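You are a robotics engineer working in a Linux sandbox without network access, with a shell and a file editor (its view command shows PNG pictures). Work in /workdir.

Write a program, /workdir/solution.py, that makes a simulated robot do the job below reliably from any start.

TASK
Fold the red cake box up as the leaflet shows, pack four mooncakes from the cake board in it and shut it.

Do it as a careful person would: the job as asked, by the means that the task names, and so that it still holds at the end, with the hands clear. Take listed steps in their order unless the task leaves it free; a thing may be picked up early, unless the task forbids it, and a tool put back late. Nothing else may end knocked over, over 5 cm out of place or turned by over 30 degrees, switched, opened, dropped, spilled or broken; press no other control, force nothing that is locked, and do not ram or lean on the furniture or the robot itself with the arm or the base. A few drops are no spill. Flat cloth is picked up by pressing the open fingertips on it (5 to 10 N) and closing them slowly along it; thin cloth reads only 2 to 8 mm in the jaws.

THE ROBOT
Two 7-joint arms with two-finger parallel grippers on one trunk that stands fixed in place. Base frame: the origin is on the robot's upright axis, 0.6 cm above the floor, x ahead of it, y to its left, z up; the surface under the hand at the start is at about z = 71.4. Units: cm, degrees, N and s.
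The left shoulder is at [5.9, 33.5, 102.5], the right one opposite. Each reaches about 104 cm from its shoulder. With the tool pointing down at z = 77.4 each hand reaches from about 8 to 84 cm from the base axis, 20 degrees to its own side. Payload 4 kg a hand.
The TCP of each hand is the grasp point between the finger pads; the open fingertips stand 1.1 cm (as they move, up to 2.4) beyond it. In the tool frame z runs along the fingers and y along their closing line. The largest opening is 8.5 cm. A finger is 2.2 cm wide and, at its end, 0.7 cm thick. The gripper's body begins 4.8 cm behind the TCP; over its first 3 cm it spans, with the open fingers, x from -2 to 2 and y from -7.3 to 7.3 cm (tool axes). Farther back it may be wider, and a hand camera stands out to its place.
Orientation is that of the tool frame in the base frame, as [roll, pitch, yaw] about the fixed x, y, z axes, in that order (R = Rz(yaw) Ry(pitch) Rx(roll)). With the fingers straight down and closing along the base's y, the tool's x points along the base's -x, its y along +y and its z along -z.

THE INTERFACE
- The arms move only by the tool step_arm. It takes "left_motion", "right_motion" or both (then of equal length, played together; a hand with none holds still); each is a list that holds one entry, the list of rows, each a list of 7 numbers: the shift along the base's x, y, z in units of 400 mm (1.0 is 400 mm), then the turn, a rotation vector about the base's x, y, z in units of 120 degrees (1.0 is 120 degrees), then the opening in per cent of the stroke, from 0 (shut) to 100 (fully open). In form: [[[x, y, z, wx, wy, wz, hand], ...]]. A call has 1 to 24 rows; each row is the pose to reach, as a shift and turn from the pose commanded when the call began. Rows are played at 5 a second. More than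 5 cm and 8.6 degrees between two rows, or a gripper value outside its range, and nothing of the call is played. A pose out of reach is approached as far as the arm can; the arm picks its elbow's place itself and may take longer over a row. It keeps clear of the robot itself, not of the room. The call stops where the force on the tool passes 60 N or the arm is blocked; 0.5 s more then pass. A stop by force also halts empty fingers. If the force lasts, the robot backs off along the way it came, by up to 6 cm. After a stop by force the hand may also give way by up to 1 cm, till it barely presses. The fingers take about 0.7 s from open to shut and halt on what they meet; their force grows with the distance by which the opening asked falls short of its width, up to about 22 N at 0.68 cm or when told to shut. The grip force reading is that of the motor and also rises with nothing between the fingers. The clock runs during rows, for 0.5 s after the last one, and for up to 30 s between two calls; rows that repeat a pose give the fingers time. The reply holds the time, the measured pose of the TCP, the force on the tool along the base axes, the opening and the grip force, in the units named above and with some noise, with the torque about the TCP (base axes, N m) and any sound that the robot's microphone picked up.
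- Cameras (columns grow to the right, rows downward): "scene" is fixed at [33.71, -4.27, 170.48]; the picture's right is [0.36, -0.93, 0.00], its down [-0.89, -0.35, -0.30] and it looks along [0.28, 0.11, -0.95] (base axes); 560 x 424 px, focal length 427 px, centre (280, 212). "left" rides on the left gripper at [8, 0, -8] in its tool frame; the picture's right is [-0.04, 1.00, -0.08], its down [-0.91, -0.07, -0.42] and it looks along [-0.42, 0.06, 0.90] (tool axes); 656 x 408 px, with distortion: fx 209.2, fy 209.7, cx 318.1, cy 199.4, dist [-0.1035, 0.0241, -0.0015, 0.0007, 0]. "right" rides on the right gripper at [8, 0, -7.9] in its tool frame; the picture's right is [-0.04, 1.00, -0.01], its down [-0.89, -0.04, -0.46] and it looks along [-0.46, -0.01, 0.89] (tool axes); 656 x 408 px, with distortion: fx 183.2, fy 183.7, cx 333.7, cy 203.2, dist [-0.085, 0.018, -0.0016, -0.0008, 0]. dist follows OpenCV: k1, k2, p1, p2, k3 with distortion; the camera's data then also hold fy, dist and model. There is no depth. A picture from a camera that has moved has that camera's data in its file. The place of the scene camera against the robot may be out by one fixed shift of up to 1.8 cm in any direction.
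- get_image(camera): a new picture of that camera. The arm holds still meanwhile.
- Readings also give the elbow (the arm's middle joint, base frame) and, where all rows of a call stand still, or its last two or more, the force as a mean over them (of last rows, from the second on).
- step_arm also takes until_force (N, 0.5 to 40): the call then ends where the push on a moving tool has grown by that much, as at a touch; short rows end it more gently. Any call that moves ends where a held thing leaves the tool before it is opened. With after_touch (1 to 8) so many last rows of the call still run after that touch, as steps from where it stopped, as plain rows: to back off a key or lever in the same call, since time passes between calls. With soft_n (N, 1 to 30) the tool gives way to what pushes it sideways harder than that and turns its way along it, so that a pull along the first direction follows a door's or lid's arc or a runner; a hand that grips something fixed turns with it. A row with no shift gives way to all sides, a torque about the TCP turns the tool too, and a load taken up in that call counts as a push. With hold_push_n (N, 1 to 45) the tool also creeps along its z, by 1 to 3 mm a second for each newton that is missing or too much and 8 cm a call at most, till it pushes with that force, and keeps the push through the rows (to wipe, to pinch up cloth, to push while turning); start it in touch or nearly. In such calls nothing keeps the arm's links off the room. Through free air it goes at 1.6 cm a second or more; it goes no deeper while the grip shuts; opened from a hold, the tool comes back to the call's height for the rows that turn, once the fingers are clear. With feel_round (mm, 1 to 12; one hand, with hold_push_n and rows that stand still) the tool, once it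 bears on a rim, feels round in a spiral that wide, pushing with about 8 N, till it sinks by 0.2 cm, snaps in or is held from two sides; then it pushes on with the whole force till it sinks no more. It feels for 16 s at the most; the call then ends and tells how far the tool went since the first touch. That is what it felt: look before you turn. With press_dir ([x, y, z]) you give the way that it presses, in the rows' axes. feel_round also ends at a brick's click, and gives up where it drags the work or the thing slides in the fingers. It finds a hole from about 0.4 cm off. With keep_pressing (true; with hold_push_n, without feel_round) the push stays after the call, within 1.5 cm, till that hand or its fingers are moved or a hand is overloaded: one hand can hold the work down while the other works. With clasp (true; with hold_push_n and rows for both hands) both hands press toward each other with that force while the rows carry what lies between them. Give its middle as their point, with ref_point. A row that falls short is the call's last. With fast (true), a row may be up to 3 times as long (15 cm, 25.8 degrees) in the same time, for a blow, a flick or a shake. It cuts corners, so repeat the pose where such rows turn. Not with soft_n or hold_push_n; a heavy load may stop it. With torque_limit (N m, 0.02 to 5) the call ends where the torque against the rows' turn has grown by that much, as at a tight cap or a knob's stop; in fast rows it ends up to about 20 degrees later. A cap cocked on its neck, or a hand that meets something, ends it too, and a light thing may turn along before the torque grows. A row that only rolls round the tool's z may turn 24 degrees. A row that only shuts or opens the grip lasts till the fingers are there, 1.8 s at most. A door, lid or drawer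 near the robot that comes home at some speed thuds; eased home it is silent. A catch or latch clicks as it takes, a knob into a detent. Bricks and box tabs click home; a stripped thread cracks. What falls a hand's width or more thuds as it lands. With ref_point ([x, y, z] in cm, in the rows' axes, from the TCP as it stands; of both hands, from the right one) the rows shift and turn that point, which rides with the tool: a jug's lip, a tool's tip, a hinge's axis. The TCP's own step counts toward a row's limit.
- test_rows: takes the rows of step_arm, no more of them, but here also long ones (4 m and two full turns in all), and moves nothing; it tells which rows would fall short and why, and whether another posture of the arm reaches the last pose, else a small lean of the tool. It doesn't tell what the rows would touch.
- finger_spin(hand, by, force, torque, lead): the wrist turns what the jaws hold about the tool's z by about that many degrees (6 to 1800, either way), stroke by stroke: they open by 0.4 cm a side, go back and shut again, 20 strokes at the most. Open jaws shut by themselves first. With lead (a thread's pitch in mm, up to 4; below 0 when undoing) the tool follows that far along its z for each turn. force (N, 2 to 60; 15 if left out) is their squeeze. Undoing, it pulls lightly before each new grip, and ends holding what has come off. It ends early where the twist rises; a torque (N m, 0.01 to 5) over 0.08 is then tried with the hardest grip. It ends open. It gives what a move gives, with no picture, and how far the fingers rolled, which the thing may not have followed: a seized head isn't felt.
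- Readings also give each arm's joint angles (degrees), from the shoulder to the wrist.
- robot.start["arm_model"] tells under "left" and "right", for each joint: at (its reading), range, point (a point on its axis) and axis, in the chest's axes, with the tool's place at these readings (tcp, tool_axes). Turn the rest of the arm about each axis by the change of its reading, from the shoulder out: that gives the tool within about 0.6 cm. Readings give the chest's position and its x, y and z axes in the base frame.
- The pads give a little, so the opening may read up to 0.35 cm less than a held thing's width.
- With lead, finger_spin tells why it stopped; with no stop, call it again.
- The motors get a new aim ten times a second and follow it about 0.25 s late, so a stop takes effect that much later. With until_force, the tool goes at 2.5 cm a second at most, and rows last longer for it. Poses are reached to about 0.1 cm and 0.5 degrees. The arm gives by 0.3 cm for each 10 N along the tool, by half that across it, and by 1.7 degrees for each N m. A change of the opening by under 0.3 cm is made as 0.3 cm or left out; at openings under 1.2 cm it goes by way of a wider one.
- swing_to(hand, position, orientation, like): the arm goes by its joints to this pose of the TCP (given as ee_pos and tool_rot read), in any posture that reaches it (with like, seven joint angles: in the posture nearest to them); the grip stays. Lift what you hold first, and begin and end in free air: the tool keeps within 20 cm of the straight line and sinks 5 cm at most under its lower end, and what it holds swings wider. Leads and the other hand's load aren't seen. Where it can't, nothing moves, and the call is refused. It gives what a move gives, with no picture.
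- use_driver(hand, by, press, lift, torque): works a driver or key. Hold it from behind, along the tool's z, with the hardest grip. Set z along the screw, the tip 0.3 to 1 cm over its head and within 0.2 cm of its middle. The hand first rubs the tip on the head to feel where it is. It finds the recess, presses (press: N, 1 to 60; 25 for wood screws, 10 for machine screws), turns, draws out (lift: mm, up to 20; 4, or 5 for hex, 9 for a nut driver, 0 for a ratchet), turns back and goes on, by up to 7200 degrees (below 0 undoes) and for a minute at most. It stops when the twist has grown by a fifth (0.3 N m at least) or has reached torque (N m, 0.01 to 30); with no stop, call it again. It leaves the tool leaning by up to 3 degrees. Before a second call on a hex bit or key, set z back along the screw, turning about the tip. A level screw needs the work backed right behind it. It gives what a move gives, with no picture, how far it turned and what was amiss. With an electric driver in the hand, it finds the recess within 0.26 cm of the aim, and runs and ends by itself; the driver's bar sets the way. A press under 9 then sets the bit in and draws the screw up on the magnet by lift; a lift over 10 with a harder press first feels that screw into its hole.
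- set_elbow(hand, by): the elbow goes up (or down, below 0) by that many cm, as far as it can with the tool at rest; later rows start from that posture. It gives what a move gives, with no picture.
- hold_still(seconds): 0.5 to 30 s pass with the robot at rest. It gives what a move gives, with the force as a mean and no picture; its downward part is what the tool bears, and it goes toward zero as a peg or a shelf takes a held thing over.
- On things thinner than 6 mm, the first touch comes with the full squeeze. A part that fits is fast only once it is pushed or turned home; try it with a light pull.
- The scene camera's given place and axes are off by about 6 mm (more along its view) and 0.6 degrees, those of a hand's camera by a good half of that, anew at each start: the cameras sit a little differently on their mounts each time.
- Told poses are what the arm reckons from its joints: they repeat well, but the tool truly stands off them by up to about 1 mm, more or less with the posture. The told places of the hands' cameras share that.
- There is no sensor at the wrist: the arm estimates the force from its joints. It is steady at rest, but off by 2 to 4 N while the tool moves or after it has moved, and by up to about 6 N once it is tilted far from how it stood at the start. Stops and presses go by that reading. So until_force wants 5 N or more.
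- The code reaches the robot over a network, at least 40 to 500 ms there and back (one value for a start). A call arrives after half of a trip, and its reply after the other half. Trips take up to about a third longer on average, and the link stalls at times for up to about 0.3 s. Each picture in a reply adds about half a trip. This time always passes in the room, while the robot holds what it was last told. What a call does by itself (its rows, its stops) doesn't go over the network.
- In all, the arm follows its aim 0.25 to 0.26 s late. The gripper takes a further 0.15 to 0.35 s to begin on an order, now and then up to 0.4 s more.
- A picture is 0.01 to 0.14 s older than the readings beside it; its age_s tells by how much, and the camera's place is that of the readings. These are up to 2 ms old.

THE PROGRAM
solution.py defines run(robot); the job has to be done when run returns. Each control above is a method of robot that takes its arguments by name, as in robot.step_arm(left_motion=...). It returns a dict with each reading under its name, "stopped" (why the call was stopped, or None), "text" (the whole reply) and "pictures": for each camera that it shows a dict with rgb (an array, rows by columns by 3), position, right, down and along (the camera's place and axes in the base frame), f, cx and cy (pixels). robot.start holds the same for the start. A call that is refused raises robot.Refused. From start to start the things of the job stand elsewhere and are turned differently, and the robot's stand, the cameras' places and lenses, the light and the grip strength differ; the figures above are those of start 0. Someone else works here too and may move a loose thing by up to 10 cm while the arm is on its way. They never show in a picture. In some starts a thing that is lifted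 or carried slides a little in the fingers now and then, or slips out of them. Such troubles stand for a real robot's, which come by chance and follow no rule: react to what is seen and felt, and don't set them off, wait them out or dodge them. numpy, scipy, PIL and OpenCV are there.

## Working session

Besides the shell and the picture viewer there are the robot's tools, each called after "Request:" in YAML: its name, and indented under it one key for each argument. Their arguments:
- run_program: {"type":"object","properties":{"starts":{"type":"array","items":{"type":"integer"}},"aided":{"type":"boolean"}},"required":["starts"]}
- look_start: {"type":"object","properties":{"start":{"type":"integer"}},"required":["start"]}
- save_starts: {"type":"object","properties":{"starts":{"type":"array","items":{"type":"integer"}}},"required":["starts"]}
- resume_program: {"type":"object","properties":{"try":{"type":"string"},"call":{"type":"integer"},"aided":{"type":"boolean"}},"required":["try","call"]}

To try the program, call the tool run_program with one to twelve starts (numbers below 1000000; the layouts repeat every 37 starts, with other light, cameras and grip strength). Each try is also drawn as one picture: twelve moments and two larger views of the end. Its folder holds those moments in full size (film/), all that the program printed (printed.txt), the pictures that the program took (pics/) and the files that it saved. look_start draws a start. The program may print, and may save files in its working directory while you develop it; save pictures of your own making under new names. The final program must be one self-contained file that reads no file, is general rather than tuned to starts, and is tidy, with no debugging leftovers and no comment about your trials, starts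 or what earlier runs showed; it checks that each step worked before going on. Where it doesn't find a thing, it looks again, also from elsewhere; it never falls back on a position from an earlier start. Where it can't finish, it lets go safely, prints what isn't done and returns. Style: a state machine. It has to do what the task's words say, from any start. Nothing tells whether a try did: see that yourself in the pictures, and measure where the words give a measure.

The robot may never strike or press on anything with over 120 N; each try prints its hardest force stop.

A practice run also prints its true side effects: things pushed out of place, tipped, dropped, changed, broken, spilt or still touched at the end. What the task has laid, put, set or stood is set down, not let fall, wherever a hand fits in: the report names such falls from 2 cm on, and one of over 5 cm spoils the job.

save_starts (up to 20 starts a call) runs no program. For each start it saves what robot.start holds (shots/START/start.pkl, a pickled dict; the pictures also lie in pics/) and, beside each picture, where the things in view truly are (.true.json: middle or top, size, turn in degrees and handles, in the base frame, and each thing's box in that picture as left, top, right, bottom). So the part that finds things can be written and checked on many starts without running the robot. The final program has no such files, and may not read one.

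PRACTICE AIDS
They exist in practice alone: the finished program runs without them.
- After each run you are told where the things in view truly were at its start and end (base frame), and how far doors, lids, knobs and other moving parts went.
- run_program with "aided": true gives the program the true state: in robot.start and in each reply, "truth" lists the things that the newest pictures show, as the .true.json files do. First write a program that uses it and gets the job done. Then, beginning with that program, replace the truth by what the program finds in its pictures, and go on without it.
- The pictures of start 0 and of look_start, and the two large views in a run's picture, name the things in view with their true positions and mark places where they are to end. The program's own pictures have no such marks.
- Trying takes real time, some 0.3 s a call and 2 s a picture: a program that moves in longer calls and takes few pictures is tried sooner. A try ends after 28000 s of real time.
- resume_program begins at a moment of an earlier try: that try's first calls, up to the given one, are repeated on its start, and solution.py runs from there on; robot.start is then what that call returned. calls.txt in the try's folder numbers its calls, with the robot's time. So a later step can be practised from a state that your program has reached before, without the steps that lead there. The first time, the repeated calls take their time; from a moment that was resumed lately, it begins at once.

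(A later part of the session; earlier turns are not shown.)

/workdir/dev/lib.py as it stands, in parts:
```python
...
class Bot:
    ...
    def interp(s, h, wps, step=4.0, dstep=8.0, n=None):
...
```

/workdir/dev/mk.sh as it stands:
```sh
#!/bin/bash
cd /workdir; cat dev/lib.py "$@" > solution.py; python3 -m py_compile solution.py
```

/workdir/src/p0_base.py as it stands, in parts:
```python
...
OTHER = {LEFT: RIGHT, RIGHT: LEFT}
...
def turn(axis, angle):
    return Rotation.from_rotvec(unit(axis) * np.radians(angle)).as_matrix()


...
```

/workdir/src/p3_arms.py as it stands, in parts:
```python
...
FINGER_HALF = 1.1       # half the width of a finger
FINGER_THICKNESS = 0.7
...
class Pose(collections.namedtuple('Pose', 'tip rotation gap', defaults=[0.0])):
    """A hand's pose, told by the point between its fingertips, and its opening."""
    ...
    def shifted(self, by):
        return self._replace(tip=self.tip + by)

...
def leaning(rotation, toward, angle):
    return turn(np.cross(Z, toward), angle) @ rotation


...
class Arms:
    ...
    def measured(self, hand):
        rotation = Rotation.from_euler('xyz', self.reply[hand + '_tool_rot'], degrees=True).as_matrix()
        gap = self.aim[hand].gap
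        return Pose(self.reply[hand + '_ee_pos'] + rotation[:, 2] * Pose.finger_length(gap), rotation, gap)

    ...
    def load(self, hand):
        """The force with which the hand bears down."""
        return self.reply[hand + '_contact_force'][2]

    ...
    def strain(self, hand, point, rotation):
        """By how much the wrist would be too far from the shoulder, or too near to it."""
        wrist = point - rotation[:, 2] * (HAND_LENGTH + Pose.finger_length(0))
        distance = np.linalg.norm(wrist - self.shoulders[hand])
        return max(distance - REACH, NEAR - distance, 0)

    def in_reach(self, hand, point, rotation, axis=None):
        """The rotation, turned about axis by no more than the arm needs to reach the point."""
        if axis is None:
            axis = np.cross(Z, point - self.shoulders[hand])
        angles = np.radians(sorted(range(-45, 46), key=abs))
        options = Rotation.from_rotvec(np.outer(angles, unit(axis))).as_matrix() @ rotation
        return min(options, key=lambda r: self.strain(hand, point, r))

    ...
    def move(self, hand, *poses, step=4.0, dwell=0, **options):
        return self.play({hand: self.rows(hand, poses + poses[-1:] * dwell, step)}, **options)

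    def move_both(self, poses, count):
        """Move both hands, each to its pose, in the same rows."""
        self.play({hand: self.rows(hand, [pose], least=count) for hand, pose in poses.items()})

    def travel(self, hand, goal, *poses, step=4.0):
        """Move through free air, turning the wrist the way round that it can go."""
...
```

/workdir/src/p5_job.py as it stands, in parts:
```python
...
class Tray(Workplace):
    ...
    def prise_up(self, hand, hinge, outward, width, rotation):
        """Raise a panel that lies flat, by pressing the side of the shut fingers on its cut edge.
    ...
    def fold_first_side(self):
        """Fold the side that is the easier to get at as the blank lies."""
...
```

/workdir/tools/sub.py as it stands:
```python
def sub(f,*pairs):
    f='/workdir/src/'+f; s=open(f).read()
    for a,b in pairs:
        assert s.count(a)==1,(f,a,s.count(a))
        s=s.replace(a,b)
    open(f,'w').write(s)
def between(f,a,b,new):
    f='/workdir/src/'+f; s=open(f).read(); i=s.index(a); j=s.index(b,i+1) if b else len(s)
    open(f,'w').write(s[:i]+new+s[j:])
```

```bash
cd /workdir && awk '/def prise_up/,/def fold_first_side/' v/final_085.py; cat src/p9_dev.py; cat mk.sh; cat tools/sum.sh tools/log.sh; ls runs | tail -30
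```

```text
    def prise_up(self, hand, hinge, outward, width, rotation, top, pull):
        """Raise a panel that lies flat: press on its cut edge and carry that up by friction."""
        arms, holder = self.arms, OTHER[hand]
        side = -np.sign(rotation[:, 0] @ outward)

        def at(u, z):
            return arms.reaching(hand, hinge + u * outward + z * Z, rotation, side)

        def corner():
            return arms.measured(hand).tip - FINGER_HALF * outward - hinge

        arms.travel(hand, at(width + 0.8, 9), at(width + 0.8, 1), step=3)
        arms.move(hand, at(width + 0.8, -0.25), step=0.5)
        hinge = hinge + corner()[2] * Z
        arms.move(hand, at(width + 0.8, -0.1), at(width, -0.1), step=0.5)
        pinned = arms.aim[holder]
        arms.move_both({hand: at(width - 1.7, -0.1), holder: pinned.shifted(pull * outward)}, 5)
        pivot = vec(corner() @ outward - width, CARD / 2)

        def arc(angle):
            push = min(angle / 4, 4) * polar(angle + 90) - np.interp(angle, [30, 50], [21, 16]) * polar(angle)
            return at(*(pivot + width * polar(angle) - CARD / 2 * polar(angle + 90) + push * (0.08, 0.05)))

        arms.move(hand, *map(arc, range(0, top + 1, 4)), step=0.5, dwell=4)
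        arms.move_both({hand: at(width + 1, width * polar(top)[1]), holder: pinned}, 5)
        arms.move(hand, at(width + 1.2, 0.3), step=1)

    def fold_first_side(self):


# ======================= development hooks
import pickle, os, traceback
np.set_printoptions(precision=2, suppress=True, linewidth=220)
TN = {'front wall': 'front', 'wall top': 'rim', 'inner wall': 'inner', 'back wall': 'back', 'lid flap': 'flap', 'left lid wing': 'left wing', 'right lid wing': 'right wing'}
def short(n): return ''.join(w[0] for w in n.split()).upper() if ' ' in n else n[:2]
class Spy:
    def __init__(s, r): s.r = r; s.start = r.start; s.Refused = r.Refused; s.n = 0; s.th = {}; s.cakes = []; s.pics = []; s.log = []
    def __getattr__(s, k):
        def f(**kw):
            rep = getattr(s.r, k)(**kw); s.n += 1
            if k == 'get_image':
                s.pics.append((kw['camera'], s.n, rep['pictures'][kw['camera']]['position']))
                t = rep.get('truth') or []
                if isinstance(t, dict): t = t.get('things', t)
                s.cakes = [q for q in t if q['name'] == 'mooncake']
                for q in t: n = q['name'].replace('red cake box ', ''); s.th[TN.get(n, n)] = q
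            else:
                s.th = {}; s.pics = []
                t = [l for l in rep['text'].split('\n') if not l.startswith(('left_', 'right_', 'chest', 'time'))]
                t = [l for l in t if re.search('stopped|reach|heard|clear|short|block', l)]
                if t: print(f'   [{s.n}] !!', ' | '.join(t)[:260])
            return rep
        return f
def truth_pose(th):
    PIV = {'left side': (-7.65, 0), 'right side': (7.65, 0), 'front': (0, -8.15), 'back': (0, 8.15)}
    m = [v for k, v in PIV.items() if k in th]; w = [th[k]['pivot'][:2] for k in PIV if k in th]
    if 'red cake box' in th: m.append((0, 0)); w.append(th['red cake box']['centre'][:2])
    if len(m) < 2: return None
    m = np.array(m, float); w = np.array(w); mc = m - m.mean(0); wc = w - w.mean(0)
    a = np.degrees(np.arctan2((mc[:, 0] * wc[:, 1] - mc[:, 1] * wc[:, 0]).sum(), (mc * wc).sum()))
    return vec(*(w.mean(0) - turn(Z, a)[:2, :2] @ m.mean(0)), a)
_look = Workplace.look; _agree = View.agreement; AG = []
def agreement(v, b): a = _agree(v, b); AG.append(a); return a
View.agreement = agreement
def look(self, *hands, **kw):
    r = self.robot; prior = self.box; AG.clear(); r.pics = []; loose = set(self.loose)
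    try: return _look(self, *hands, **kw)
    finally:
        tp = truth_pose(r.th); b = self.box; ang = {k: v['now'] for k, v in r.th.items() if 'now' in v}
        err = '' if tp is None else 'err %s %.1f' % ((b.pose - tp)[:2] @ b.axes[:2, :2], wrap(b['yaw'] - tp[2]))
        show = [k for k in PANELS if k in (kw.get('folds') or ()) or abs(ang.get(k, b[k]) - b[k]) > 8]
        print(f' [{r.n}] look', ''.join(h[0] for h in hands), np.round(b.pose, 1), err, 'ag', np.round(AG, 2), ' '.join(f"{short(k)}={b[k]:.0f}/{ang.get(k, np.nan):.0f}" for k in show), ('TILT %s' % r.th['red cake box']['tilt']) if r.th.get('red cake box', {}).get('tilt') else '')
        r.log.append(dict(n=r.n, pics=r.pics, prior=prior.state, fit=b.state, kw=kw, loose=loose, pose=tp, ang=ang, mounts=dict(self.mounts), levels=dict(self.red_levels)))
Workplace.look = look
_see = Packing.see_cakes
def see_cakes(self):
    r = self.robot; r.pics = []; got = _see(self); T = [vec(*q['centre']) for q in r.cakes]; txt = []
    for c in got:
        q = min(r.cakes, key=lambda q: np.linalg.norm(q['centre'][:2] - c.foot[:2]), default=None)
        txt.append('%s' % np.round(c.foot, 1) if q is None else '%s dD%.1f' % (np.round(c.foot - vec(*q['centre'][:2], q['foot_top_z'][0]), 1), 2 * c.radius - q['size'][0]))
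    print(f' [{r.n}] cakes {len(got)}/{len(T)}', ' '.join(txt), 'IN', *[np.round((t - self.box.origin) @ self.box.axes, 1) for t in T if self.in_box(t)])
    r.log.append(dict(n=r.n, pics=r.pics, fit=self.box.state, cakes=r.cakes, sample=self.sample_cake and tuple(self.sample_cake), mounts=dict(self.mounts), levels=dict(self.red_levels)))
    if CHEAT: got += [Cake(vec(*q['centre'][:2], q['foot_top_z'][0]), 2.3) for q in r.cakes if self.in_box(vec(*q['centre'])) and all(np.linalg.norm(q['centre'][:2] - c.foot[:2]) > 2 for c in got)]
    return got
Packing.see_cakes = see_cakes
CHEAT = False
_sq = Packing.squeezes
def squeezes(self, count):
    print('   sq%d' % count, end=' ')
    try:
        for f in _sq(self, count): print(f, end=' '); yield f
    finally: print()
Packing.squeezes = squeezes
_play = Arms.play
PEEK = set(); NOW = [0]; SHOWN = {}; JOB = []
def play(self, paths, **kw):
    try: return _play(self, paths, **kw)
    finally:
        r = self.robot; b = JOB[0].box
        for h in paths:
            g = self.give(h); q = self.reply[h + '_joint angles']; tip = self.measured(h).tip
            if b: tip, g = (tip - b.origin) @ b.axes, g @ b.axes
            print(f'      .[{r.n}] {h[0]}', np.round(tip, 1), 'give', g, 'gap', self.opening(h), self.reply[h + '_grip_force'], 'F', np.round(vec(*self.reply[h + '_contact_force']) @ (b.axes if b else np.eye(3))).astype(int), '# q', np.round(q).astype(int), 'el', np.round(self.reply[h + '_elbow']).astype(int))
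        if NOW[0] in PEEK and tip[2] < 10:
            r.get_image(camera=h); t = r.th.get('red cake box', {}); tp = truth_pose(r.th)
            print('      >', '' if tp is None else np.round(np.r_[(tp - b.pose)[:2] @ b.axes[:2, :2], wrap(tp[2] - b['yaw'])], 1), t.get('tilt') or '', ' '.join(f"{short(k)}={v['now']:.0f}" for k, v in sorted(r.th.items()) if 'now' in v and abs(v['now'] - SHOWN.get(k, 0)) > 1.5 and not SHOWN.update({k: v['now']})))
Arms.play = play
_states = Job.states
def states(self):
    acts = _states(self); out = {}
    for i, (k, f) in enumerate(acts.items()):
        def g(i=i, k=k, f=f):
            print(f'=== {i} {k} (after call {self.robot.n})'); snap(self, i); NOW[0] = i
            try: res = f()
            except Setback:
                if i in PEEK: raise RuntimeError(traceback.format_exc().split('\n')[-2]) from None
                raise
            if 'calib' in k or 'map' in k: print('   mounts', self.mounts, self.red_levels, 'z %.2f' % self.box['z'], self.robot.th.get('red cake box', {}).get('centre'), 'edge', self.table.edge)
            return res
        if FROM <= i <= TO: out[k] = g
    return out
def snap(self, i):
    d = {k: v for k, v in vars(self).items() if k not in ('robot', 'arms', 'box', 'table', 'sample_cake')}
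    if not os.path.exists(f'state{i}.pkl'): pickle.dump((d, self.box and self.box.state, self.table and vars(self.table), self.robot.n), open(f'state{i}.pkl', 'wb'))
Job.states = states
def run(robot):
    global FROM, TO, STATE
    spy = Spy(robot); job = Job(spy); JOB.append(job)
    if ':' in STATE:
        def off(c):
            n = pickle.load(open(f'/workdir/runs/{c[0]}/state{c[1]}.pkl', 'rb'))[3]
            t = [float(l.split()[1]) for l in open(f'/workdir/runs/{c[0]}/calls.txt') if l.split()[0] == str(n)]
            return abs(t[0] - robot.start['time_s'])
        c = min((c.split(':') for c in STATE.split(',')), key=off); STATE, FROM, TO = c[0], int(c[1]), int(c[2])
    if STATE:
        d, b, t, spy.n = pickle.load(open(f'/workdir/runs/{STATE}/state{FROM}.pkl', 'rb')); vars(job).update(d); job.box = Box(**b)
        job.in_work = globals().get('IN_WORK', {}) if off((STATE, FROM)) > 1 else job.in_work
        if t: job.table = TableMap.__new__(TableMap); vars(job.table).update(t)
    try: job.run(); snap(job, TO + 1); print('=== end after call', spy.n)
    except Exception: t = traceback.format_exc().split('\n'); print(*t[-2 if 'Setback' in t[-2] else -7:], sep='\n')
    finally:
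        pickle.dump(spy.log, open('looks.pkl', 'wb')); print(' ' * 3000)
#!/bin/bash
# mk.sh            -> final program ; mk.sh FROM TO [STATE] [TRIES] -> with dev hooks
cd /workdir
if [ -z "$1" ]; then cat src/p[0-8]_*.py > solution.py; else cat src/p[0-9]_*.py > solution.py; echo "FROM, TO, STATE = $1, $2, '$3'" >> solution.py; echo "PEEK = [$4]" >> solution.py; fi
python3 -m py_compile solution.py
#!/bin/bash
# sum.sh NNN : setbacks and the last looks of each try of a run
for d in /workdir/runs/$1_*; do r=$(basename $d); echo "## $r"; /workdir/tools/log.sh $r > /tmp/l.txt
grep -E "Setback|Not done|Error|thud" /tmp/l.txt | cut -c1-120 | uniq -c | sed 's/^ *//'; grep " cakes " /tmp/l.txt | grep IN | tail -1 | sed 's/^ *\(\[[0-9]*\] cakes ...\).*IN/\1/'; grep "look lr" /tmp/l.txt | tail -1; done
#!/bin/bash
# log.sh RUNDIR [pattern-to-drop] ; Q=1 keeps joints
grep -v '^ *$' /workdir/runs/$1/printed.txt | grep -v "${2:-^      [.>]}" | if [ -z "$Q" ]; then sed 's/ # q.*//'; else cat; fi | sed 's/  */ /g; s/\[ /[/g; s/ \]/]/g; s/; the commanded pose.*//; s/, approached as far as the arm can//; s/ (1 is at the shoulder)//' | cut -c1-${W:-170}
093_start143
093_start145
094_start141
094_start145
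094_start146
094_start148
095_start111
095_start118
095_start120
095_start123
095_start129
095_start142
095_start145
095_start147
096_start142
097_start150
097_start151
097_start152
097_start153
097_start154
097_start155
097_start156
097_start157
097_start158
097_start159
097_start160
097_start161
098_start152
098_start153
098_start158
```

```bash
cd /workdir && for s in 152 158 153; do echo "#### $s"; grep -v '^ *$' runs/098_start$s/printed.txt | awk '/=== 3/,0' | sed 's/  */ /g; s/\[ /[/g; s/ \]/]/g' | cut -c1-170 | head -60 | tail -48; done; ls runs/097_start152 runs/097_start152/film | head -40
```

```text
#### 152
=== 3 fold one side up (after call 26)
 .[27] l [-15.6 12.4 17.] give [0.1 -0.05 -0.03] gap 0.0 35.2 F [-2 -2 3] # q [-37 23 -46 112 20 54 162] el [18 43 142]
 .[28] r [-0.1 -0. 12.] give [-0.07 -0. -0.02] gap 0.0 35.7 F [3 -3 1] # q [34 46 -8 76 -23 56 4] el [32 -16 131]
 [29] look l [43.1 14.6 -48.4] err [0.15 -0.13] 0.6 ag [0.98] 
 .[30] r [-0. 0. 1.] give [-0.01 0.02 -0.] gap 0.0 35.3 F [2 -1 1] # q [34 56 -9 79 -25 44 11] el [35 -14 126]
 > [-0.1 0.1 -0.3] 
 .[32] r [-0.1 0.3 0.4] give [-0.07 0.26 1.86] gap 0.0 35.6 F [2 -11 30] # q [33 57 -10 79 -26 44 12] el [36 -14 125]
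 > [-0.1 0.1 -0.3] 
 [34] look l [43.1 14.6 -48.4] err [0.16 -0.12] 0.6 ag [0.96] 
 .[35] l [-14. 0.5 1.] give [0.02 -0.07 0.02] gap 0.0 35.2 F [-1 -2 1] # q [11 33 -4 135 10 12 16] el [28 29 138]
 > [-0.1 0.1 -0.3] 
 .[37] l [-13.9 0.5 -0.] give [0.06 -0.04 0.24] gap 0.0 35.2 F [0 -2 10] # q [12 35 -3 135 10 10 16] el [29 29 137]
 > [-0.1 0.1 -0.3] 
 .[39] l [-13.4 0.5 0.] give [-0.05 -0.01 0.16] gap 0.0 34.9 F [-4 -1 8] # q [12 35 -3 134 10 11 16] el [30 28 137]
 .[39] r [-0.1 0.3 0.4] give [-0.07 0.28 1.86] gap 0.0 35.3 F [2 -10 30] # q [33 57 -10 79 -26 44 12] el [36 -14 125]
 > [-0.1 0.1 -0.3] 
 .[41] l [-12.6 0.4 0.] give [-1.07 -0.1 0.46] gap 0.0 33.7 F [-21 -1 18] # q [14 35 -3 132 9 14 14] el [30 27 137]
 .[41] r [-0.4 0.6 0.3] give [0.32 0.61 1.84] gap 0.0 35.7 F [5 -5 27] # q [34 57 -10 79 -26 43 12] el [36 -14 125]
 > [0.4 0.1 0.5] 
 .[43] l [-12.1 0.4 0.] give [-1.08 -0.16 -0.04] gap 0.0 34.3 F [-16 1 6] # q [15 36 -3 131 9 15 14] el [30 27 137]
 > [1. 0.2 1.] 
 .[45] l [-12.1 0.4 0.3] give [-1.04 -0.17 -0.23] gap 0.0 34.1 F [-14 0 0] # q [15 35 -4 131 9 16 14] el [29 28 137]
 > [1. 0.2 1.1] LS=4
 .[47] l [-12.1 0.3 0.5] give [-1.03 -0.17 -0.22] gap 0.0 34.4 F [-13 0 -2] # q [14 35 -4 131 9 16 14] el [29 28 137]
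 > [1. 0.2 1.] LS=6
 .[49] l [-12. 0.4 0.5] give [-1.03 -0.17 -0.22] gap 0.0 34.1 F [-13 0 -2] # q [14 35 -4 131 9 16 14] el [29 28 137]
 > [1. 0.2 0.8] 
 .[51] l [-10.8 0.7 0.5] give [0.03 -0.03 -0.03] gap 0.0 35.3 F [-1 -1 1] # q [-14 45 -25 117 6 35 40] el [34 41 133]
 > [1.2 0.2 0.8] LS=0
 .[53] l [-9.8 0.7 3.1] give [0.03 -0.03 -0.] gap 0.0 35.4 F [-1 -1 -2] # q [-26 42 -34 123 4 28 48] el [31 46 134]
 > [1.2 0.2 1.] 
 .[55] l [-14.1 0.7 3.2] give [0.02 0. -0.04] gap 0.0 35.3 F [1 -2 0] # q [8 29 -8 134 12 17 22] el [26 31 139]
 .[55] r [-0.6 0.7 0.4] give [-0.53 0.63 1.84] gap 0.0 35.5 F [-2 -2 27] # q [33 57 -10 79 -26 43 12] el [36 -14 125]
 > [1.2 0.2 1.] 
 .[57] l [-14.2 0.6 0.3] give [0.1 -0.04 -0.02] gap 0.0 35.7 F [1 -3 1] # q [10 34 -5 136 14 11 21] el [29 30 137]
 > [1.2 0.2 1.] 
 .[60] l [-5.3 -0.1 1.] give [0.05 -0.07 0.01] gap 0.0 35.6 F [-1 -2 2] # q [1 37 -16 140 10 -12 26] el [31 33 136]
 > [1.2 0.2 0.8] 
 .[63] l [-15.7 -0. 9.1] give [0.04 -0.04 0.09] gap 0.0 35.5 F [2 0 -1] # q [4 17 -12 134 7 29 28] el [18 33 143]
 > [1.2 0.2 0.8] 
 .[65] r [-0.1 -0. 0.9] give [-0.05 -0.05 0.01] gap 0.0 35.3 F [0 -1 -1] # q [34 56 -9 80 -25 44 11] el [35 -14 126]
 > [1.2 0.2 0.8] 
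 .[67] r [-0.1 -0. 12.] give [-0.06 -0.01 -0.02] gap 0.0 35.4 F [0 -1 -1] # q [34 46 -8 76 -23 56 4] el [31 -16 132]
 .[68] l [-15.7 12.5 17.] give [0.01 0.01 -0.02] gap 0.0 35.6 F [0 -3 -1] # q [-38 23 -47 112 20 54 161] el [18 43 141]
 .[69] r [16.9 -11. 17.] give [-0.02 0.01 0.] gap 0.0 35.9 F [1 0 -1] # q [13 35 -35 88 22 63 127] el [29 -28 137]
 [71] look lr [44. 13.8 -47.3] err [0.07 -0.11] 0.5 ag [0.94 0.99 0.94 0.99] LS=1/0 LFE=-1/nan LBE=0/0 
RuntimeError: <run_path>.Setback: the left side is not up
#### 158
=== 3 fold one side up (after call 26)
 .[27] l [-16.9 -10.7 17.] give [0.01 -0.01 -0.02] gap 0.0 32.7 F [-1 0 0] # q [-26 31 -40 101 23 57 157] el [25 43 139]
 .[28] r [0. -0. 12.] give [0.02 -0.03 -0.02] gap 0.0 32.6 F [1 2 1] # q [20 44 -32 91 19 28 106] el [34 -24 133]
 [29] look l [49.6 12. -119.3] err [0. 0.06] 0.4 ag [0.97] 
 .[30] r [-0. -0. 1.] give [-0.03 -0.02 -0.03] gap 0.0 33.1 F [1 0 -1] # q [24 54 -24 95 24 13 102] el [37 -20 127]
 > [-0.1 0.1 -0.4] 
 .[32] r [-0.4 0.1 0.3] give [-0.33 0.07 1.82] gap 0.0 32.6 F [8 0 25] # q [25 55 -24 95 25 11 102] el [37 -19 127]
 > [-0.1 0.1 -0.4] 
 [34] look l [49.7 12. -119.3] err [0.01 0.07] 0.4 ag [0.96] 
 .[35] l [-14. -0.6 1.1] give [-0.03 -0.09 0.05] gap 0.0 32.9 F [0 0 1] # q [-2 50 -19 93 22 41 100] el [38 35 130]
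 > [-0.1 0. -0.4] 
 .[37] l [-14. -0.6 0.] give [-0.02 -0.02 0.27] gap 0.0 32.9 F [0 -4 4] # q [-2 51 -18 93 22 40 100] el [39 34 129]
 > [-0.1 0. -0.4] 
 .[39] l [-13.4 -0.6 -0.] give [-0.04 -0.01 0.12] gap 0.0 32.7 F [-1 0 5] # q [-1 51 -18 94 22 39 99] el [39 34 129]
 .[39] r [-0.4 0.1 0.3] give [-0.37 0.08 2.18] gap 0.0 32.7 F [10 0 32] # q [25 55 -24 95 25 10 102] el [38 -19 127]
 > [-0.1 0.1 -0.2] 
 .[41] l [-13.1 -0.5 0.] give [-1.59 0.03 0.44] gap 0.0 30.7 F [-21 -2 10] # q [1 50 -17 95 23 38 96] el [38 33 130]
 .[41] r [-1.1 0.2 0.4] give [-0.37 0.18 2.2] gap 0.0 32.9 F [12 0 32] # q [25 56 -24 94 25 12 102] el [38 -19 126]
 > [-0.1 0.1 -0.2] 
 .[43] l [-13.1 -0.5 0.1] give [-1.59 0.08 0.02] gap 0.0 30.9 F [-21 1 1] # q [1 50 -17 95 23 38 96] el [38 33 130]
 > [-0.1 0.1 -0.2] 
 .[45] l [-13.1 -0.5 0.6] give [-1.53 0.04 0.03] gap 0.0 31.1 F [-21 2 0] # q [1 50 -17 95 23 38 96] el [38 33 130]
 > [-0.1 0.1 -0.2] LS=7
 .[47] l [-13.1 -0.5 0.6] give [-1.53 0.04 0.05] gap 0.0 30.9 F [-20 2 0] # q [1 50 -17 95 23 38 96] el [38 33 130]
 > [-0.1 0. -0.4] 
 .[49] l [-13.1 -0.5 0.6] give [-1.53 0.04 0.06] gap 0.0 31.0 F [-20 2 0] # q [1 50 -17 95 23 38 96] el [38 33 130]
 > [-0.1 0. -0.4] 
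 .[51] l [-13.1 -0.6 0.3] give [-1.67 0.11 0.1] gap 0.0 30.9 F [-21 1 -1] # q [0 44 -10 116 22 2 87] el [35 34 133]
 > [-0.1 0. -0.4] LS=5
 .[53] l [-10.4 -0.7 2.8] give [-0.02 0.02 -0.07] gap 0.0 32.8 F [-1 1 -1] # q [-20 47 -32 112 22 14 92] el [35 44 131]
 > [0.4 0.1 0.6] LS=0
 .[55] l [-14.2 -0.6 3.1] give [-0.05 0.06 -0.08] gap 0.0 32.7 F [0 0 0] # q [-4 48 -22 93 24 44 90] el [37 36 131]
 .[55] r [-1.2 0.2 0.4] give [-1.13 0.15 1.82] gap 0.0 32.4 F [-6 4 19] # q [25 55 -23 95 25 10 102] el [38 -19 127]
 > [0.4 0.1 0.7] 
 .[57] l [-14.3 -0.6 0.3] give [0.03 0.08 -0.03] gap 0.0 32.7 F [1 0 1] # q [-3 51 -21 93 25 40 90] el [38 35 129]
 > [0.4 0.1 0.7] 
 .[60] l [-5.3 -0. 1.] give [0.01 0. -0.07] gap 0.0 32.9 F [-1 0 0] # q [-13 58 -34 90 14 46 100] el [40 41 125]
 > [0.5 0.1 0.6] 
 .[63] l [-15.8 0. 9.] give [-0.04 0.05 0.03] gap 0.0 33.0 F [0 -1 0] # q [-7 44 -26 88 22 53 94] el [35 37 133]
 > [0.5 0.1 0.6] 
 .[65] r [0. -0. 0.9] give [0.04 -0.02 -0.02] gap 0.0 32.9 F [-2 0 -2] # q [24 54 -24 95 25 13 102] el [37 -19 127]
 > [0.5 0.1 0.6] 
 .[67] r [0. -0. 12.1] give [0.02 -0.03 0.05] gap 0.0 32.6 F [-2 2 -1] # q [20 44 -31 92 20 27 105] el [33 -23 133]
 .[68] l [-17. -10.7 17.] give [-0.04 -0.01 0.02] gap 0.0 32.7 F [0 0 1] # q [-30 32 -47 101 27 58 153] el [25 45 138]
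 .[69] r [16.9 10.8 17.] give [0.04 -0.01 -0.03] gap 0.0 33.0 F [0 1 0] # q [9 39 -35 84 24 64 132] el [32 -30 135]
 [71] look lr [49.3 11.6 -118.4] err [-0.03 -0.12] 0.2 ag [0.98 0.83 0.99 0.84] LS=-1/0 LFE=1/0 LBE=-0/nan 
RuntimeError: <run_path>.Setback: the left side is not up
#### 153
 [29] look l [62.2 16.6 2.5] err [0.17 0.] 0.3 ag [0.93] 
 .[30] r [0.1 -0. 1.1] give [0.08 -0.03 0.07] gap 0.0 26.3 F [1 0 0] # q [40 61 -8 68 24 28 62] el [35 -10 123]
 > [-0. 0. -0.1] 
 .[32] r [0.3 0.1 0.3] give [0.23 0.12 1.83] gap 0.0 26.2 F [-5 -6 20] # q [40 61 -7 69 24 26 61] el [35 -10 123]
 > [0.1 0.2 0.1] 
 [34] look l [62.3 16.8 2.5] err [0.18 0.02] 0.1 ag [0.93] 
 .[35] l [14. 0.6 1.2] give [0.01 0.08 0.19] gap 0.0 31.0 F [-2 1 0] # q [5 76 -34 32 34 76 164] el [47 30 113]
 > [-0. 0. -0.1] 
 .[37] l [13.9 0.5 0.8] give [-0.05 -0.06 -0.25] gap 0.0 31.5 F [-1 1 0] # q [5 77 -34 29 33 77 164] el [47 30 112]
 > [-0. 0. -0.1] 
 .[39] l [14. 0.5 0.] give [0.04 -0.09 0.24] gap 0.0 31.3 F [-2 1 7] # q [5 78 -34 29 33 76 164] el [47 30 112]
 > [-0. 0. -0.1] 
 .[41] l [13.6 0.5 0.] give [0.23 -0.04 0.16] gap 0.0 31.2 F [3 -1 5] # q [5 77 -33 30 33 77 164] el [47 30 112]
 .[41] r [0.1 0. 0.3] give [0.3 0.2 2.57] gap 0.0 25.9 F [-9 -8 31] # q [40 61 -7 69 24 25 60] el [34 -10 123]
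 > [0. 0.1 -0.2] 
 .[43] l [13.1 0.6 0.1] give [1.5 0.13 0.58] gap 0.0 39.6 F [25 -3 1] # q [4 75 -33 36 34 72 161] el [46 31 114]
 .[43] r [0.2 0.2 0.3] give [-0.28 0.35 2.59] gap 0.0 25.8 F [-17 -9 33] # q [40 62 -8 68 24 27 61] el [35 -10 123]
 > [0. 0.3 0.1] 
 .[45] l [13. 0.7 0.6] give [1.48 0.17 0.6] gap 0.0 39.7 F [26 -1 -1] # q [4 74 -33 37 34 72 161] el [46 31 114]
 > [0. 0.3 0.3] RS=7
 .[47] l [13. 0.7 0.6] give [1.48 0.19 0.62] gap 0.0 39.9 F [26 -1 -1] # q [4 74 -33 37 34 72 161] el [46 31 114]
 > [0. 0.3 0.5] 
 .[49] l [13. 0.7 0.6] give [1.47 0.21 0.64] gap 0.0 40.2 F [26 -1 -1] # q [4 74 -33 37 34 72 161] el [46 31 114]
 > [0. 0.3 0.5] 
 .[51] l [13. 0.7 0.6] give [1.46 0.22 0.66] gap 0.0 39.6 F [26 0 -1] # q [4 74 -33 37 34 72 161] el [46 31 114]
 > [-0. 0.3 0.5] 
 .[53] l [13. 1. 0.2] give [1.58 0.29 0.56] gap 0.0 39.8 F [26 -4 1] # q [-10 74 -41 47 23 61 160] el [46 40 114]
 > [-0.1 0.4 0.8] RS=3
 .[55] l [11.4 1.2 3.1] give [1. 0.45 0.8] gap 0.0 39.6 F [14 3 7] # q [-6 78 -42 29 20 81 162] el [47 38 112]
 > [-0.2 0.5 1.] RS=49
 .[57] l [14.1 0.6 3.] give [0.05 -0.08 -0.19] gap 0.0 31.6 F [-1 1 -1] # q [6 75 -32 29 31 78 157] el [46 30 114]
 .[57] r [0.2 0.5 0.3] give [0.39 0.64 1.82] gap 0.0 26.0 F [1 2 16] # q [40 62 -7 69 24 25 61] el [35 -10 123]
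 > [-0.2 0.5 1.] RS=23
 .[59] l [14.3 0.6 0.1] give [0.03 -0.08 -0.24] gap 0.0 31.6 F [-1 0 2] # q [6 77 -31 29 32 76 157] el [47 30 112]
 > [-0.2 0.5 1.] 
 .[62] l [5.9 -0.1 2.1] give [0.51 -0.06 1.] gap 0.0 39.9 F [6 -1 13] # q [5 77 -34 28 26 90 158] el [47 30 112]
 > [-0.2 0.5 1.] RBE=-15 RFE=-15 RS=142
 .[65] l [15.7 -0. 8.8] give [0.01 -0.02 -0.3] gap 0.0 31.4 F [-1 0 0] # q [6 71 -31 27 30 80 158] el [46 29 116]
 > [-0.2 0.4 1.] RBE=-11 RFE=-11 RS=84
 .[67] r [-0.2 -0.2 0.9] give [-0.01 -0.02 -0.01] gap 0.0 26.1 F [1 2 -1] # q [40 61 -8 69 24 28 61] el [35 -10 123]
 > [-0.5 0. 1.] 
 .[69] r [-0.1 -0.3 12.] give [0.05 -0.09 0.05] gap 0.0 25.8 F [2 1 0] # q [38 52 -12 65 22 40 65] el [32 -13 128]
 .[70] l [-0.1 19.9 16.9] give [0.13 -0.15 -0.14] gap 0.0 31.6 F [0 1 -1] # q [-24 45 -39 73 28 72 164] el [33 46 132]
 .[71] l [-0.4 20.1 16.9] give [-0.14 0.07 -0.11] gap 0.0 31.4 F [1 -1 0] # q [-24 45 -40 73 28 72 164] el [33 46 133]
 .[72] r [7.2 -20.4 16.9] give [-0.01 -0.11 -0.05] gap 0.0 26.2 F [1 0 0] # q [16 60 -31 37 27 80 146] el [41 -23 124]
 [74] look lr [61.9 16.6 3.4] err [0.19 -0.21] 0.6 ag [0.94 0.98 0.94 0.99] RS=84/nan RFE=-5/-11 RBE=-4/-11 
The box is folded, packed and shut.
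=== end after call 74
runs/097_start152:
calls.txt
film
film.png
pics
printed.txt
solution.py

runs/097_start152/film:
00_0s.png
01_30s.png
02_50s.png
03_80s.png
04_101s.png
05_124s.png
06_145s.png
07_175s.png
08_210s.png
09_263s.png
10_311s.png
11_361s.png
```

```bash
cd /workdir && cp -r src v/src_097 && for d in runs/09[0-9]_* runs/08[6-9]_*; do [ -f $d/state3.pkl ] && echo "$d $(grep -m1 '=== 3' $d/printed.txt)"; done; cat tools/sub.py; for d in runs/097_*; do echo "$d $(grep -c Setback $d/printed.txt)"; done
```

```text
runs/090_start141 === 3 fold one side up (after call 26)
runs/090_start142 === 3 fold one side up (after call 26)
runs/090_start147 === 3 fold one side up (after call 26)
runs/091_start142 === 3 fold one side up (after call 26)
runs/091_start147 === 3 fold one side up (after call 26)
runs/092_start141 === 3 fold one side up (after call 26)
runs/092_start142 === 3 fold one side up (after call 26)
runs/092_start143 === 3 fold one side up (after call 26)
runs/092_start145 === 3 fold one side up (after call 26)
runs/092_start147 === 3 fold one side up (after call 28)
runs/092_start148 === 3 fold one side up (after call 26)
runs/095_start111 === 3 fold one side up (after call 27)
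runs/095_start118 === 3 fold one side up (after call 26)
runs/095_start120 === 3 fold one side up (after call 26)
runs/095_start123 === 3 fold one side up (after call 26)
runs/095_start129 === 3 fold one side up (after call 26)
runs/095_start142 === 3 fold one side up (after call 26)
runs/095_start145 === 3 fold one side up (after call 26)
runs/095_start147 === 3 fold one side up (after call 26)
runs/098_start152 === 3 fold one side up (after call 26)
runs/098_start153 === 3 fold one side up (after call 26)
runs/098_start158 === 3 fold one side up (after call 26)
runs/086_start141 === 3 fold one side up (after call 26)
runs/086_start142 === 3 fold one side up (after call 26)
runs/086_start147 === 3 fold one side up (after call 26)
runs/087_start147 === 3 fold one side up (after call 26)
runs/088_start147 === 3 fold one side up (after call 26)
runs/089_start147 === 3 fold one side up (after call 26)
def sub(f,*pairs):
    f='/workdir/src/'+f; s=open(f).read()
    for a,b in pairs:
        assert s.count(a)==1,(f,a,s.count(a))
        s=s.replace(a,b)
    open(f,'w').write(s)
def between(f,a,b,new):
    f='/workdir/src/'+f; s=open(f).read(); i=s.index(a); j=s.index(b,i+1) if b else len(s)
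    open(f,'w').write(s[:i]+new+s[j:])
runs/097_start150 0
runs/097_start151 0
runs/097_start152 5
runs/097_start153 1
runs/097_start154 0
runs/097_start155 0
runs/097_start156 0
runs/097_start157 0
runs/097_start158 4
runs/097_start159 0
runs/097_start160 0
runs/097_start161 0
```

View /workdir/runs/097_start158/film.png

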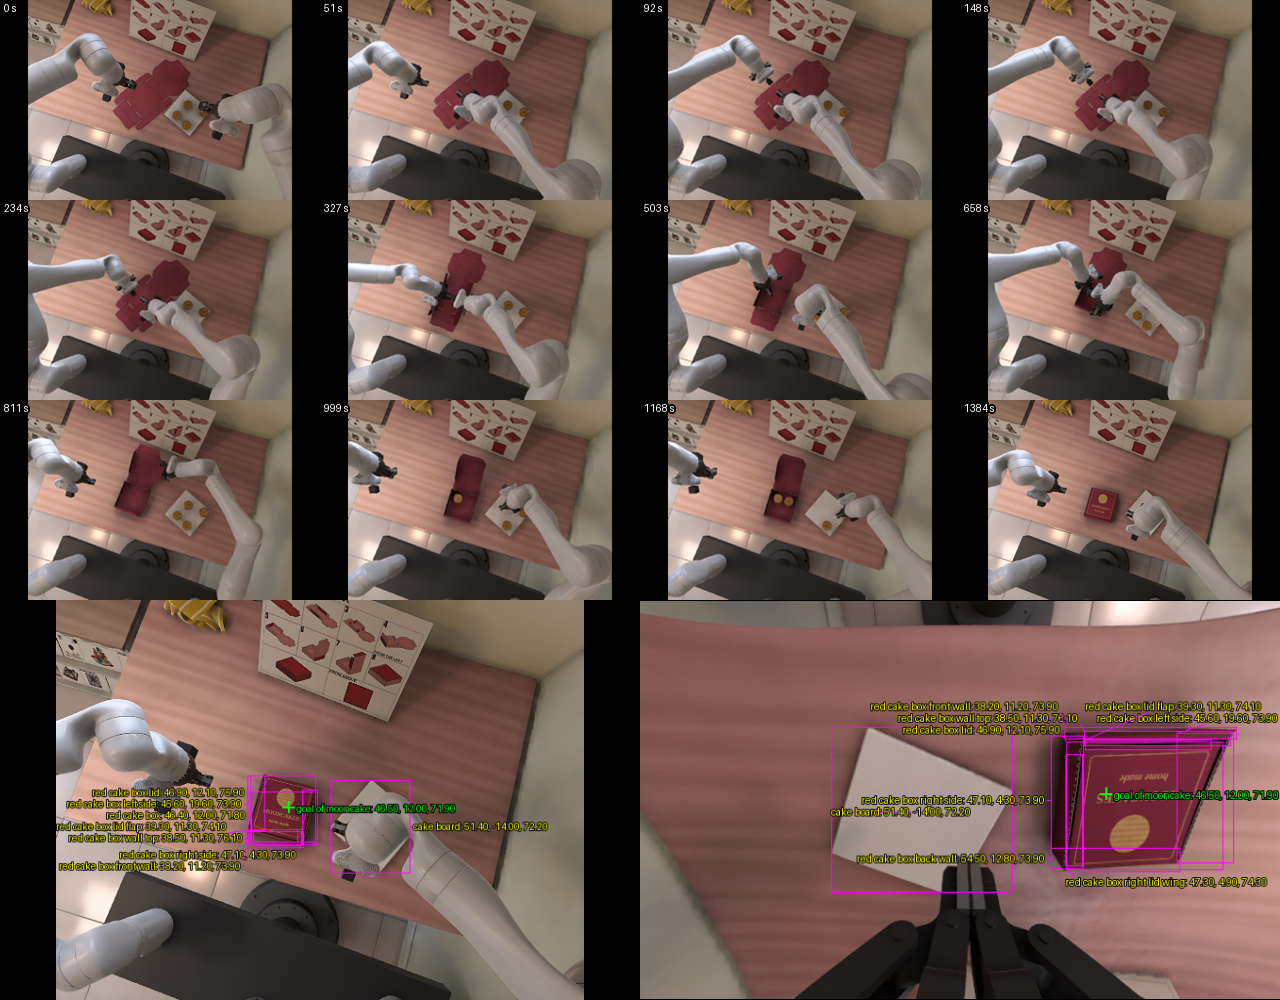

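```bash
cd /workdir && python3 - <<'EOF'
exec(open('tools/sub.py').read())
between('p5_job.py','    def prise_up(','    def fold_first_side(','''    def prise_up(self, hand, hinge, outward, width, rotation):
        """Raise a panel that lies flat, by pressing the side of a finger on its cut edge.

        Friction lifts the edge only a little. So the hand rolls on one fingertip while the other
        lifts the edge that far; the first one then reaches below it and takes it the rest of the way.
        """
        arms, holder, gap = self.arms, OTHER[hand], 2.0
        pinned = arms.aim[holder]
        firm = pinned.shifted(-np.interp(arms.load(holder), [18, 30], [1, 0]) * Z)

        def hindrance(way):
            return arms.strain(hand, hinge + 6 * outward, leaning(rotation, way, 22)) - way @ pinned.rotation[:, 2]

        along = min(np.cross(Z, outward), np.cross(outward, Z), key=hindrance)
        off_middle = (gap / 2 + FINGER_THICKNESS) * along
        to_corner = (off_middle - FINGER_HALF * outward) @ rotation

        def at(u, z, twist=5, roll=0, lean=0):
            point = hinge + off_middle + u * outward + z * Z
            twisted = turn(np.cross(along, outward), twist) @ leaning(rotation, along, roll)
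            slant = arms.in_reach(hand, point, leaning(twisted, outward, lean))
            return Pose(point - slant @ to_corner, slant, gap)

        def corner():
            pose = arms.measured(hand)
            return pose.tip + pose.rotation @ to_corner - hinge

        arms.travel(hand, at(width + 1.1, 9), at(width + 1.1, 1), step=3)
        arms.move(hand, at(width + 1.1, -0.25), step=0.5)
        hinge = hinge + corner()[2] * Z
        arms.move_both({hand: at(width + 0.5, -0.15), holder: firm}, 3)
        arms.move_both({hand: at(width - 1.4, -0.45), holder: firm.shifted(0.7 * outward)}, 6)
        u, z = corner() @ outward - 1.65, -0.45
        arms.move(hand, *(at(u, z, roll=roll) for roll in (0, 3, 6, 9)))
        print('      corner', corner() @ outward, corner()[2])
        arms.move(hand, at(u - 0.3, z, 0, 9), at(u - 0.3, z, -5, 9))
        print('      corner', corner() @ outward, corner()[2])
        arms.move(hand, at(u - 0.5, z + 1.2, -5, 9, 10), at(u - 1.2, z + 3.3, -5, 9, 10), step=0.3, dwell=4)
        arms.move_both({hand: at(width + 1, 3.2, 0), holder: pinned}, 5)
        arms.move(hand, at(width + 1.2, 0.3, 0)._replace(gap=0), step=1)

''')
EOF
./mk.sh 3 3 "098_start152:3:3,098_start153:3:3,098_start158:3:3,095_start147:3:3,095_start142:3:3" 3
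cat > tools/pr.sh <<'EOF'
#!/bin/bash
# pr.sh NNN [state] : the prise part of each try
for d in /workdir/runs/$1_*; do echo "## $(basename $d)"; grep -v '^ *$' $d/printed.txt | awk "/=== ${2:-3} /,0" | awk '/ look /{n++} n>=2' | sed 's/ gap [0-9.]* [0-9.]*//; s/ el .*//; s/  */ /g; s/\[ /[/g; s/ \]/]/g' | if [ -z "$Q" ]; then sed 's/ # q.*//'; else cat; fi | cut -c1-150 > /tmp/p.txt; sed -n "${A:-6},${B:-19}p" /tmp/p.txt; grep -E "look lr|Error|Setback" /tmp/p.txt; done
EOF
chmod +x tools/pr.sh
```

```text
(no output)
```

Request:
resume_program:
  try: "098_start152"
  call: 26
  aided: true

```text
start 152: the program ran to its end; ended at 116 s after 39 calls; force stops 0; side effects: none; picture: runs/099_start152/film.png
truly, at the start (base frame, cm): red cake box middle [43.1, 14.8, 73.1], turned -49.0 degrees; mooncake middle [54.6, -25.5, 75.5], turned -68.0 degrees; red cake box inside top [43.2, 14.9, 73.2], turned -49.0 degrees; mooncake middle [48.9, -31.7, 75.5], turned -96.0 degrees; mooncake middle [47.5, -15.8, 75.5], turned -77.0 degrees; mooncake middle [41.9, -21.3, 75.5], turned -8.0 degrees; cake board middle [49.1, -23.5, 73.5], turned -44.0 degrees; red cake box right side middle [49.5, 7.4, 73.1], turned to 0.0 degrees (shut 90.0, open 0.0); red cake box right front ear middle [41.6, 0.5, 73.1], turned to -0.0 degrees (shut 90.0, open 0.0); red cake box front wall middle [35.3, 8.0, 73.1], turned to -0.0 degrees (shut 90.0, open 0.0); red cake box wall top middle [33.4, 6.4, 73.1], turned to -0.0 degrees (shut 90.0, open 0.0); red cake box right back ear middle [57.3, 14.2, 73.1], turned to 0.0 degrees (shut 90.0, open 0.0); red cake box inner wall middle [31.6, 4.8, 73.1], turned to -0.0 degrees (shut 90.0, open 0.0); red cake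 box back wall middle [50.9, 21.6, 73.1], turned to -0.0 degrees (shut 90.0, open 0.0); red cake box left side middle [36.6, 22.2, 73.1], turned to 0.0 degrees (shut 90.0, open 0.0); red cake box left front ear middle [28.7, 15.3, 73.1], turned to -0.0 degrees (shut 90.0, open 0.0)
truly, at the end (base frame, cm): red cake box middle [43.8, 14.2, 73.1], turned -49.0 degrees; mooncake middle [54.6, -25.5, 75.5], turned -68.0 degrees; red cake box inside top [43.9, 14.3, 73.2], turned -49.0 degrees; mooncake middle [48.9, -31.7, 75.5], turned -96.0 degrees; mooncake middle [47.5, -15.8, 75.5], turned -77.0 degrees; mooncake middle [41.9, -21.3, 75.5], turned -8.0 degrees; red cake box left back ear middle [45.1, 28.2, 73.7], turned to 0.0 degrees (shut 90.0, open 0.0); red cake box right front ear middle [42.3, -0.1, 73.1], turned to 0.0 degrees (shut 90.0, open 0.0); red cake box left lid wing middle [53.3, 34.3, 73.1], turned to 0.0 degrees (shut 90.0, open 0.0); red cake box right side middle [50.2, 6.8, 73.1], turned to 0.0 degrees (shut 90.0, open 0.0); red cake box left side middle [37.4, 21.5, 73.7], turned to 17.9 degrees (shut 90.0, open 0.0); red cake box front wall middle [36.0, 7.4, 73.1], turned to 0.1 degrees (shut 90.0, open 0.0); red cake box wall top middle [34.1, 5.7, 73.1], turned to -0.0 degrees (shut 90.0, open 0.0); red cake box inner wall middle [32.3, 4.1, 73.1], turned to -0.0 degrees (shut 90.0, open 0.0); red cake box back wall middle [51.5, 21.0, 73.1], turned to 0.0 degrees (shut 90.0, open 0.0); cake board middle [49.1, -23.5, 73.5], turned -44.0 degrees
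truly, parts that move: red cake box right side turns from 90 (shut) to 0 (open) degrees: 0 at the start, 0 to 0 on the way, 0 at the end; red cake box right front ear turns from 90 (shut) to 0 (open) degrees: -0 at the start, -0 to -0 on the way, 0 at the end; red cake box front wall turns from 90 (shut) to 0 (open) degrees: -0 at the start, -0 to 0.1 on the way, 0.1 at the end; red cake box wall top turns from 90 (shut) to 0 (open) degrees: -0 at the start, -0 to -0 on the way, -0 at the end; red cake box right back ear turns from 90 (shut) to 0 (open) degrees: 0 at the start, 0 to 0 on the way, 0 at the end; red cake box inner wall turns from 90 (shut) to 0 (open) degrees: -0 at the start, -0 to -0 on the way, -0 at the end; red cake box back wall turns from 90 (shut) to 0 (open) degrees: -0 at the start, -0 to -0 on the way, 0 at the end; red cake box left side turns from 90 (shut) to 0 (open) degrees: 0 at the start, 0 to 43 on the way, 17.9 at the end
```

Request:
resume_program:
  try: "098_start158"
  call: 26
  aided: true

```text
start 158: the program ran to its end; ended at 100 s after 39 calls; force stops 0; side effects: none; picture: runs/100_start158/film.png
truly, at the start (base frame, cm): red cake box middle [49.6, 12.0, 71.8], turned -120.0 degrees; mooncake middle [54.3, -21.7, 74.1], turned 136.0 degrees; red cake box inside top [49.8, 12.0, 71.9], turned -120.0 degrees; mooncake middle [44.2, -15.1, 74.1], turned 37.0 degrees; mooncake middle [47.7, -8.4, 74.1], turned 132.0 degrees; mooncake middle [55.2, -12.3, 74.1], turned 113.0 degrees; red cake box left side middle [54.5, 20.6, 71.8], turned to 0.0 degrees (shut 90.0, open 0.0); red cake box left front ear middle [45.3, 25.8, 71.8], turned to -0.0 degrees (shut 90.0, open 0.0); red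 cake box front wall middle [40.6, 17.1, 71.8], turned to -0.0 degrees (shut 90.0, open 0.0); red cake box wall top middle [38.5, 18.4, 71.8], turned to 0.0 degrees (shut 90.0, open 0.0); red cake box left back ear middle [63.4, 15.5, 71.8], turned to 0.0 degrees (shut 90.0, open 0.0); red cake box inner wall middle [36.3, 19.6, 71.8], turned to 0.0 degrees (shut 90.0, open 0.0); red cake box back wall middle [58.6, 6.9, 71.8], turned to -0.0 degrees (shut 90.0, open 0.0); red cake box right side middle [44.8, 3.5, 71.8], turned to 0.0 degrees (shut 90.0, open 0.0); cake board middle [51.4, -13.7, 72.2], turned 69.0 degrees; red cake box right front ear middle [35.6, 8.7, 71.8], turned to -0.0 degrees (shut 90.0, open 0.0)
truly, at the end (base frame, cm): red cake box middle [49.6, 12.0, 71.8], turned -120.0 degrees; mooncake middle [54.3, -21.7, 74.1], turned 136.0 degrees; red cake box inside top [49.7, 11.9, 71.9], turned -120.0 degrees; mooncake middle [44.2, -15.1, 74.1], turned 37.0 degrees; mooncake middle [47.7, -8.4, 74.1], turned 132.0 degrees; mooncake middle [55.2, -12.3, 74.1], turned 113.0 degrees; red cake box left front ear middle [44.9, 24.6, 73.8], turned to -19.8 degrees (shut 90.0, open 0.0); cake board middle [51.4, -13.7, 72.2], turned 69.0 degrees; red cake box right back ear middle [53.6, -1.6, 71.8], turned to 0.0 degrees (shut 90.0, open 0.0); red cake box left side middle [53.4, 18.7, 73.9], turned to 86.5 degrees (shut 90.0, open 0.0); red cake box right lid wing middle [62.9, -5.8, 71.8], turned to 0.0 degrees (shut 90.0, open 0.0); red cake box right side middle [44.7, 3.4, 71.8], turned to 0.0 degrees (shut 90.0, open 0.0); red cake box back wall middle [58.5, 6.8, 71.8], turned to 0.0 degrees (shut 90.0, open 0.0); red cake box front wall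 middle [40.6, 17.1, 71.8], turned to 0.0 degrees (shut 90.0, open 0.0); red cake box wall top middle [38.4, 18.3, 71.8], turned to -0.0 degrees (shut 90.0, open 0.0); red cake box inner wall middle [36.3, 19.5, 71.8], turned to -0.0 degrees (shut 90.0, open 0.0)
truly, parts that move: red cake box left side turns from 90 (shut) to 0 (open) degrees: 0 at the start, 0 to 151.1 on the way, 86.5 at the end; red cake box left front ear turns from 90 (shut) to 0 (open) degrees: -0 at the start, -46 to -0 on the way, -19.8 at the end; red cake box front wall turns from 90 (shut) to 0 (open) degrees: -0 at the start, -0 to -0 on the way, 0 at the end; red cake box wall top turns from 90 (shut) to 0 (open) degrees: 0 at the start, 0 to 0 on the way, -0 at the end; red cake box left back ear turns from 90 (shut) to 0 (open) degrees: 0 at the start, -46 to 0 on the way, -19.8 at the end; red cake box inner wall turns from 90 (shut) to 0 (open) degrees: 0 at the start, 0 to 0 on the way, -0 at the end; red cake box back wall turns from 90 (shut) to 0 (open) degrees: -0 at the start, -0 to -0 on the way, 0 at the end; red cake box right side turns from 90 (shut) to 0 (open) degrees: 0 at the start, 0 to 0 on the way, 0 at the end
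```

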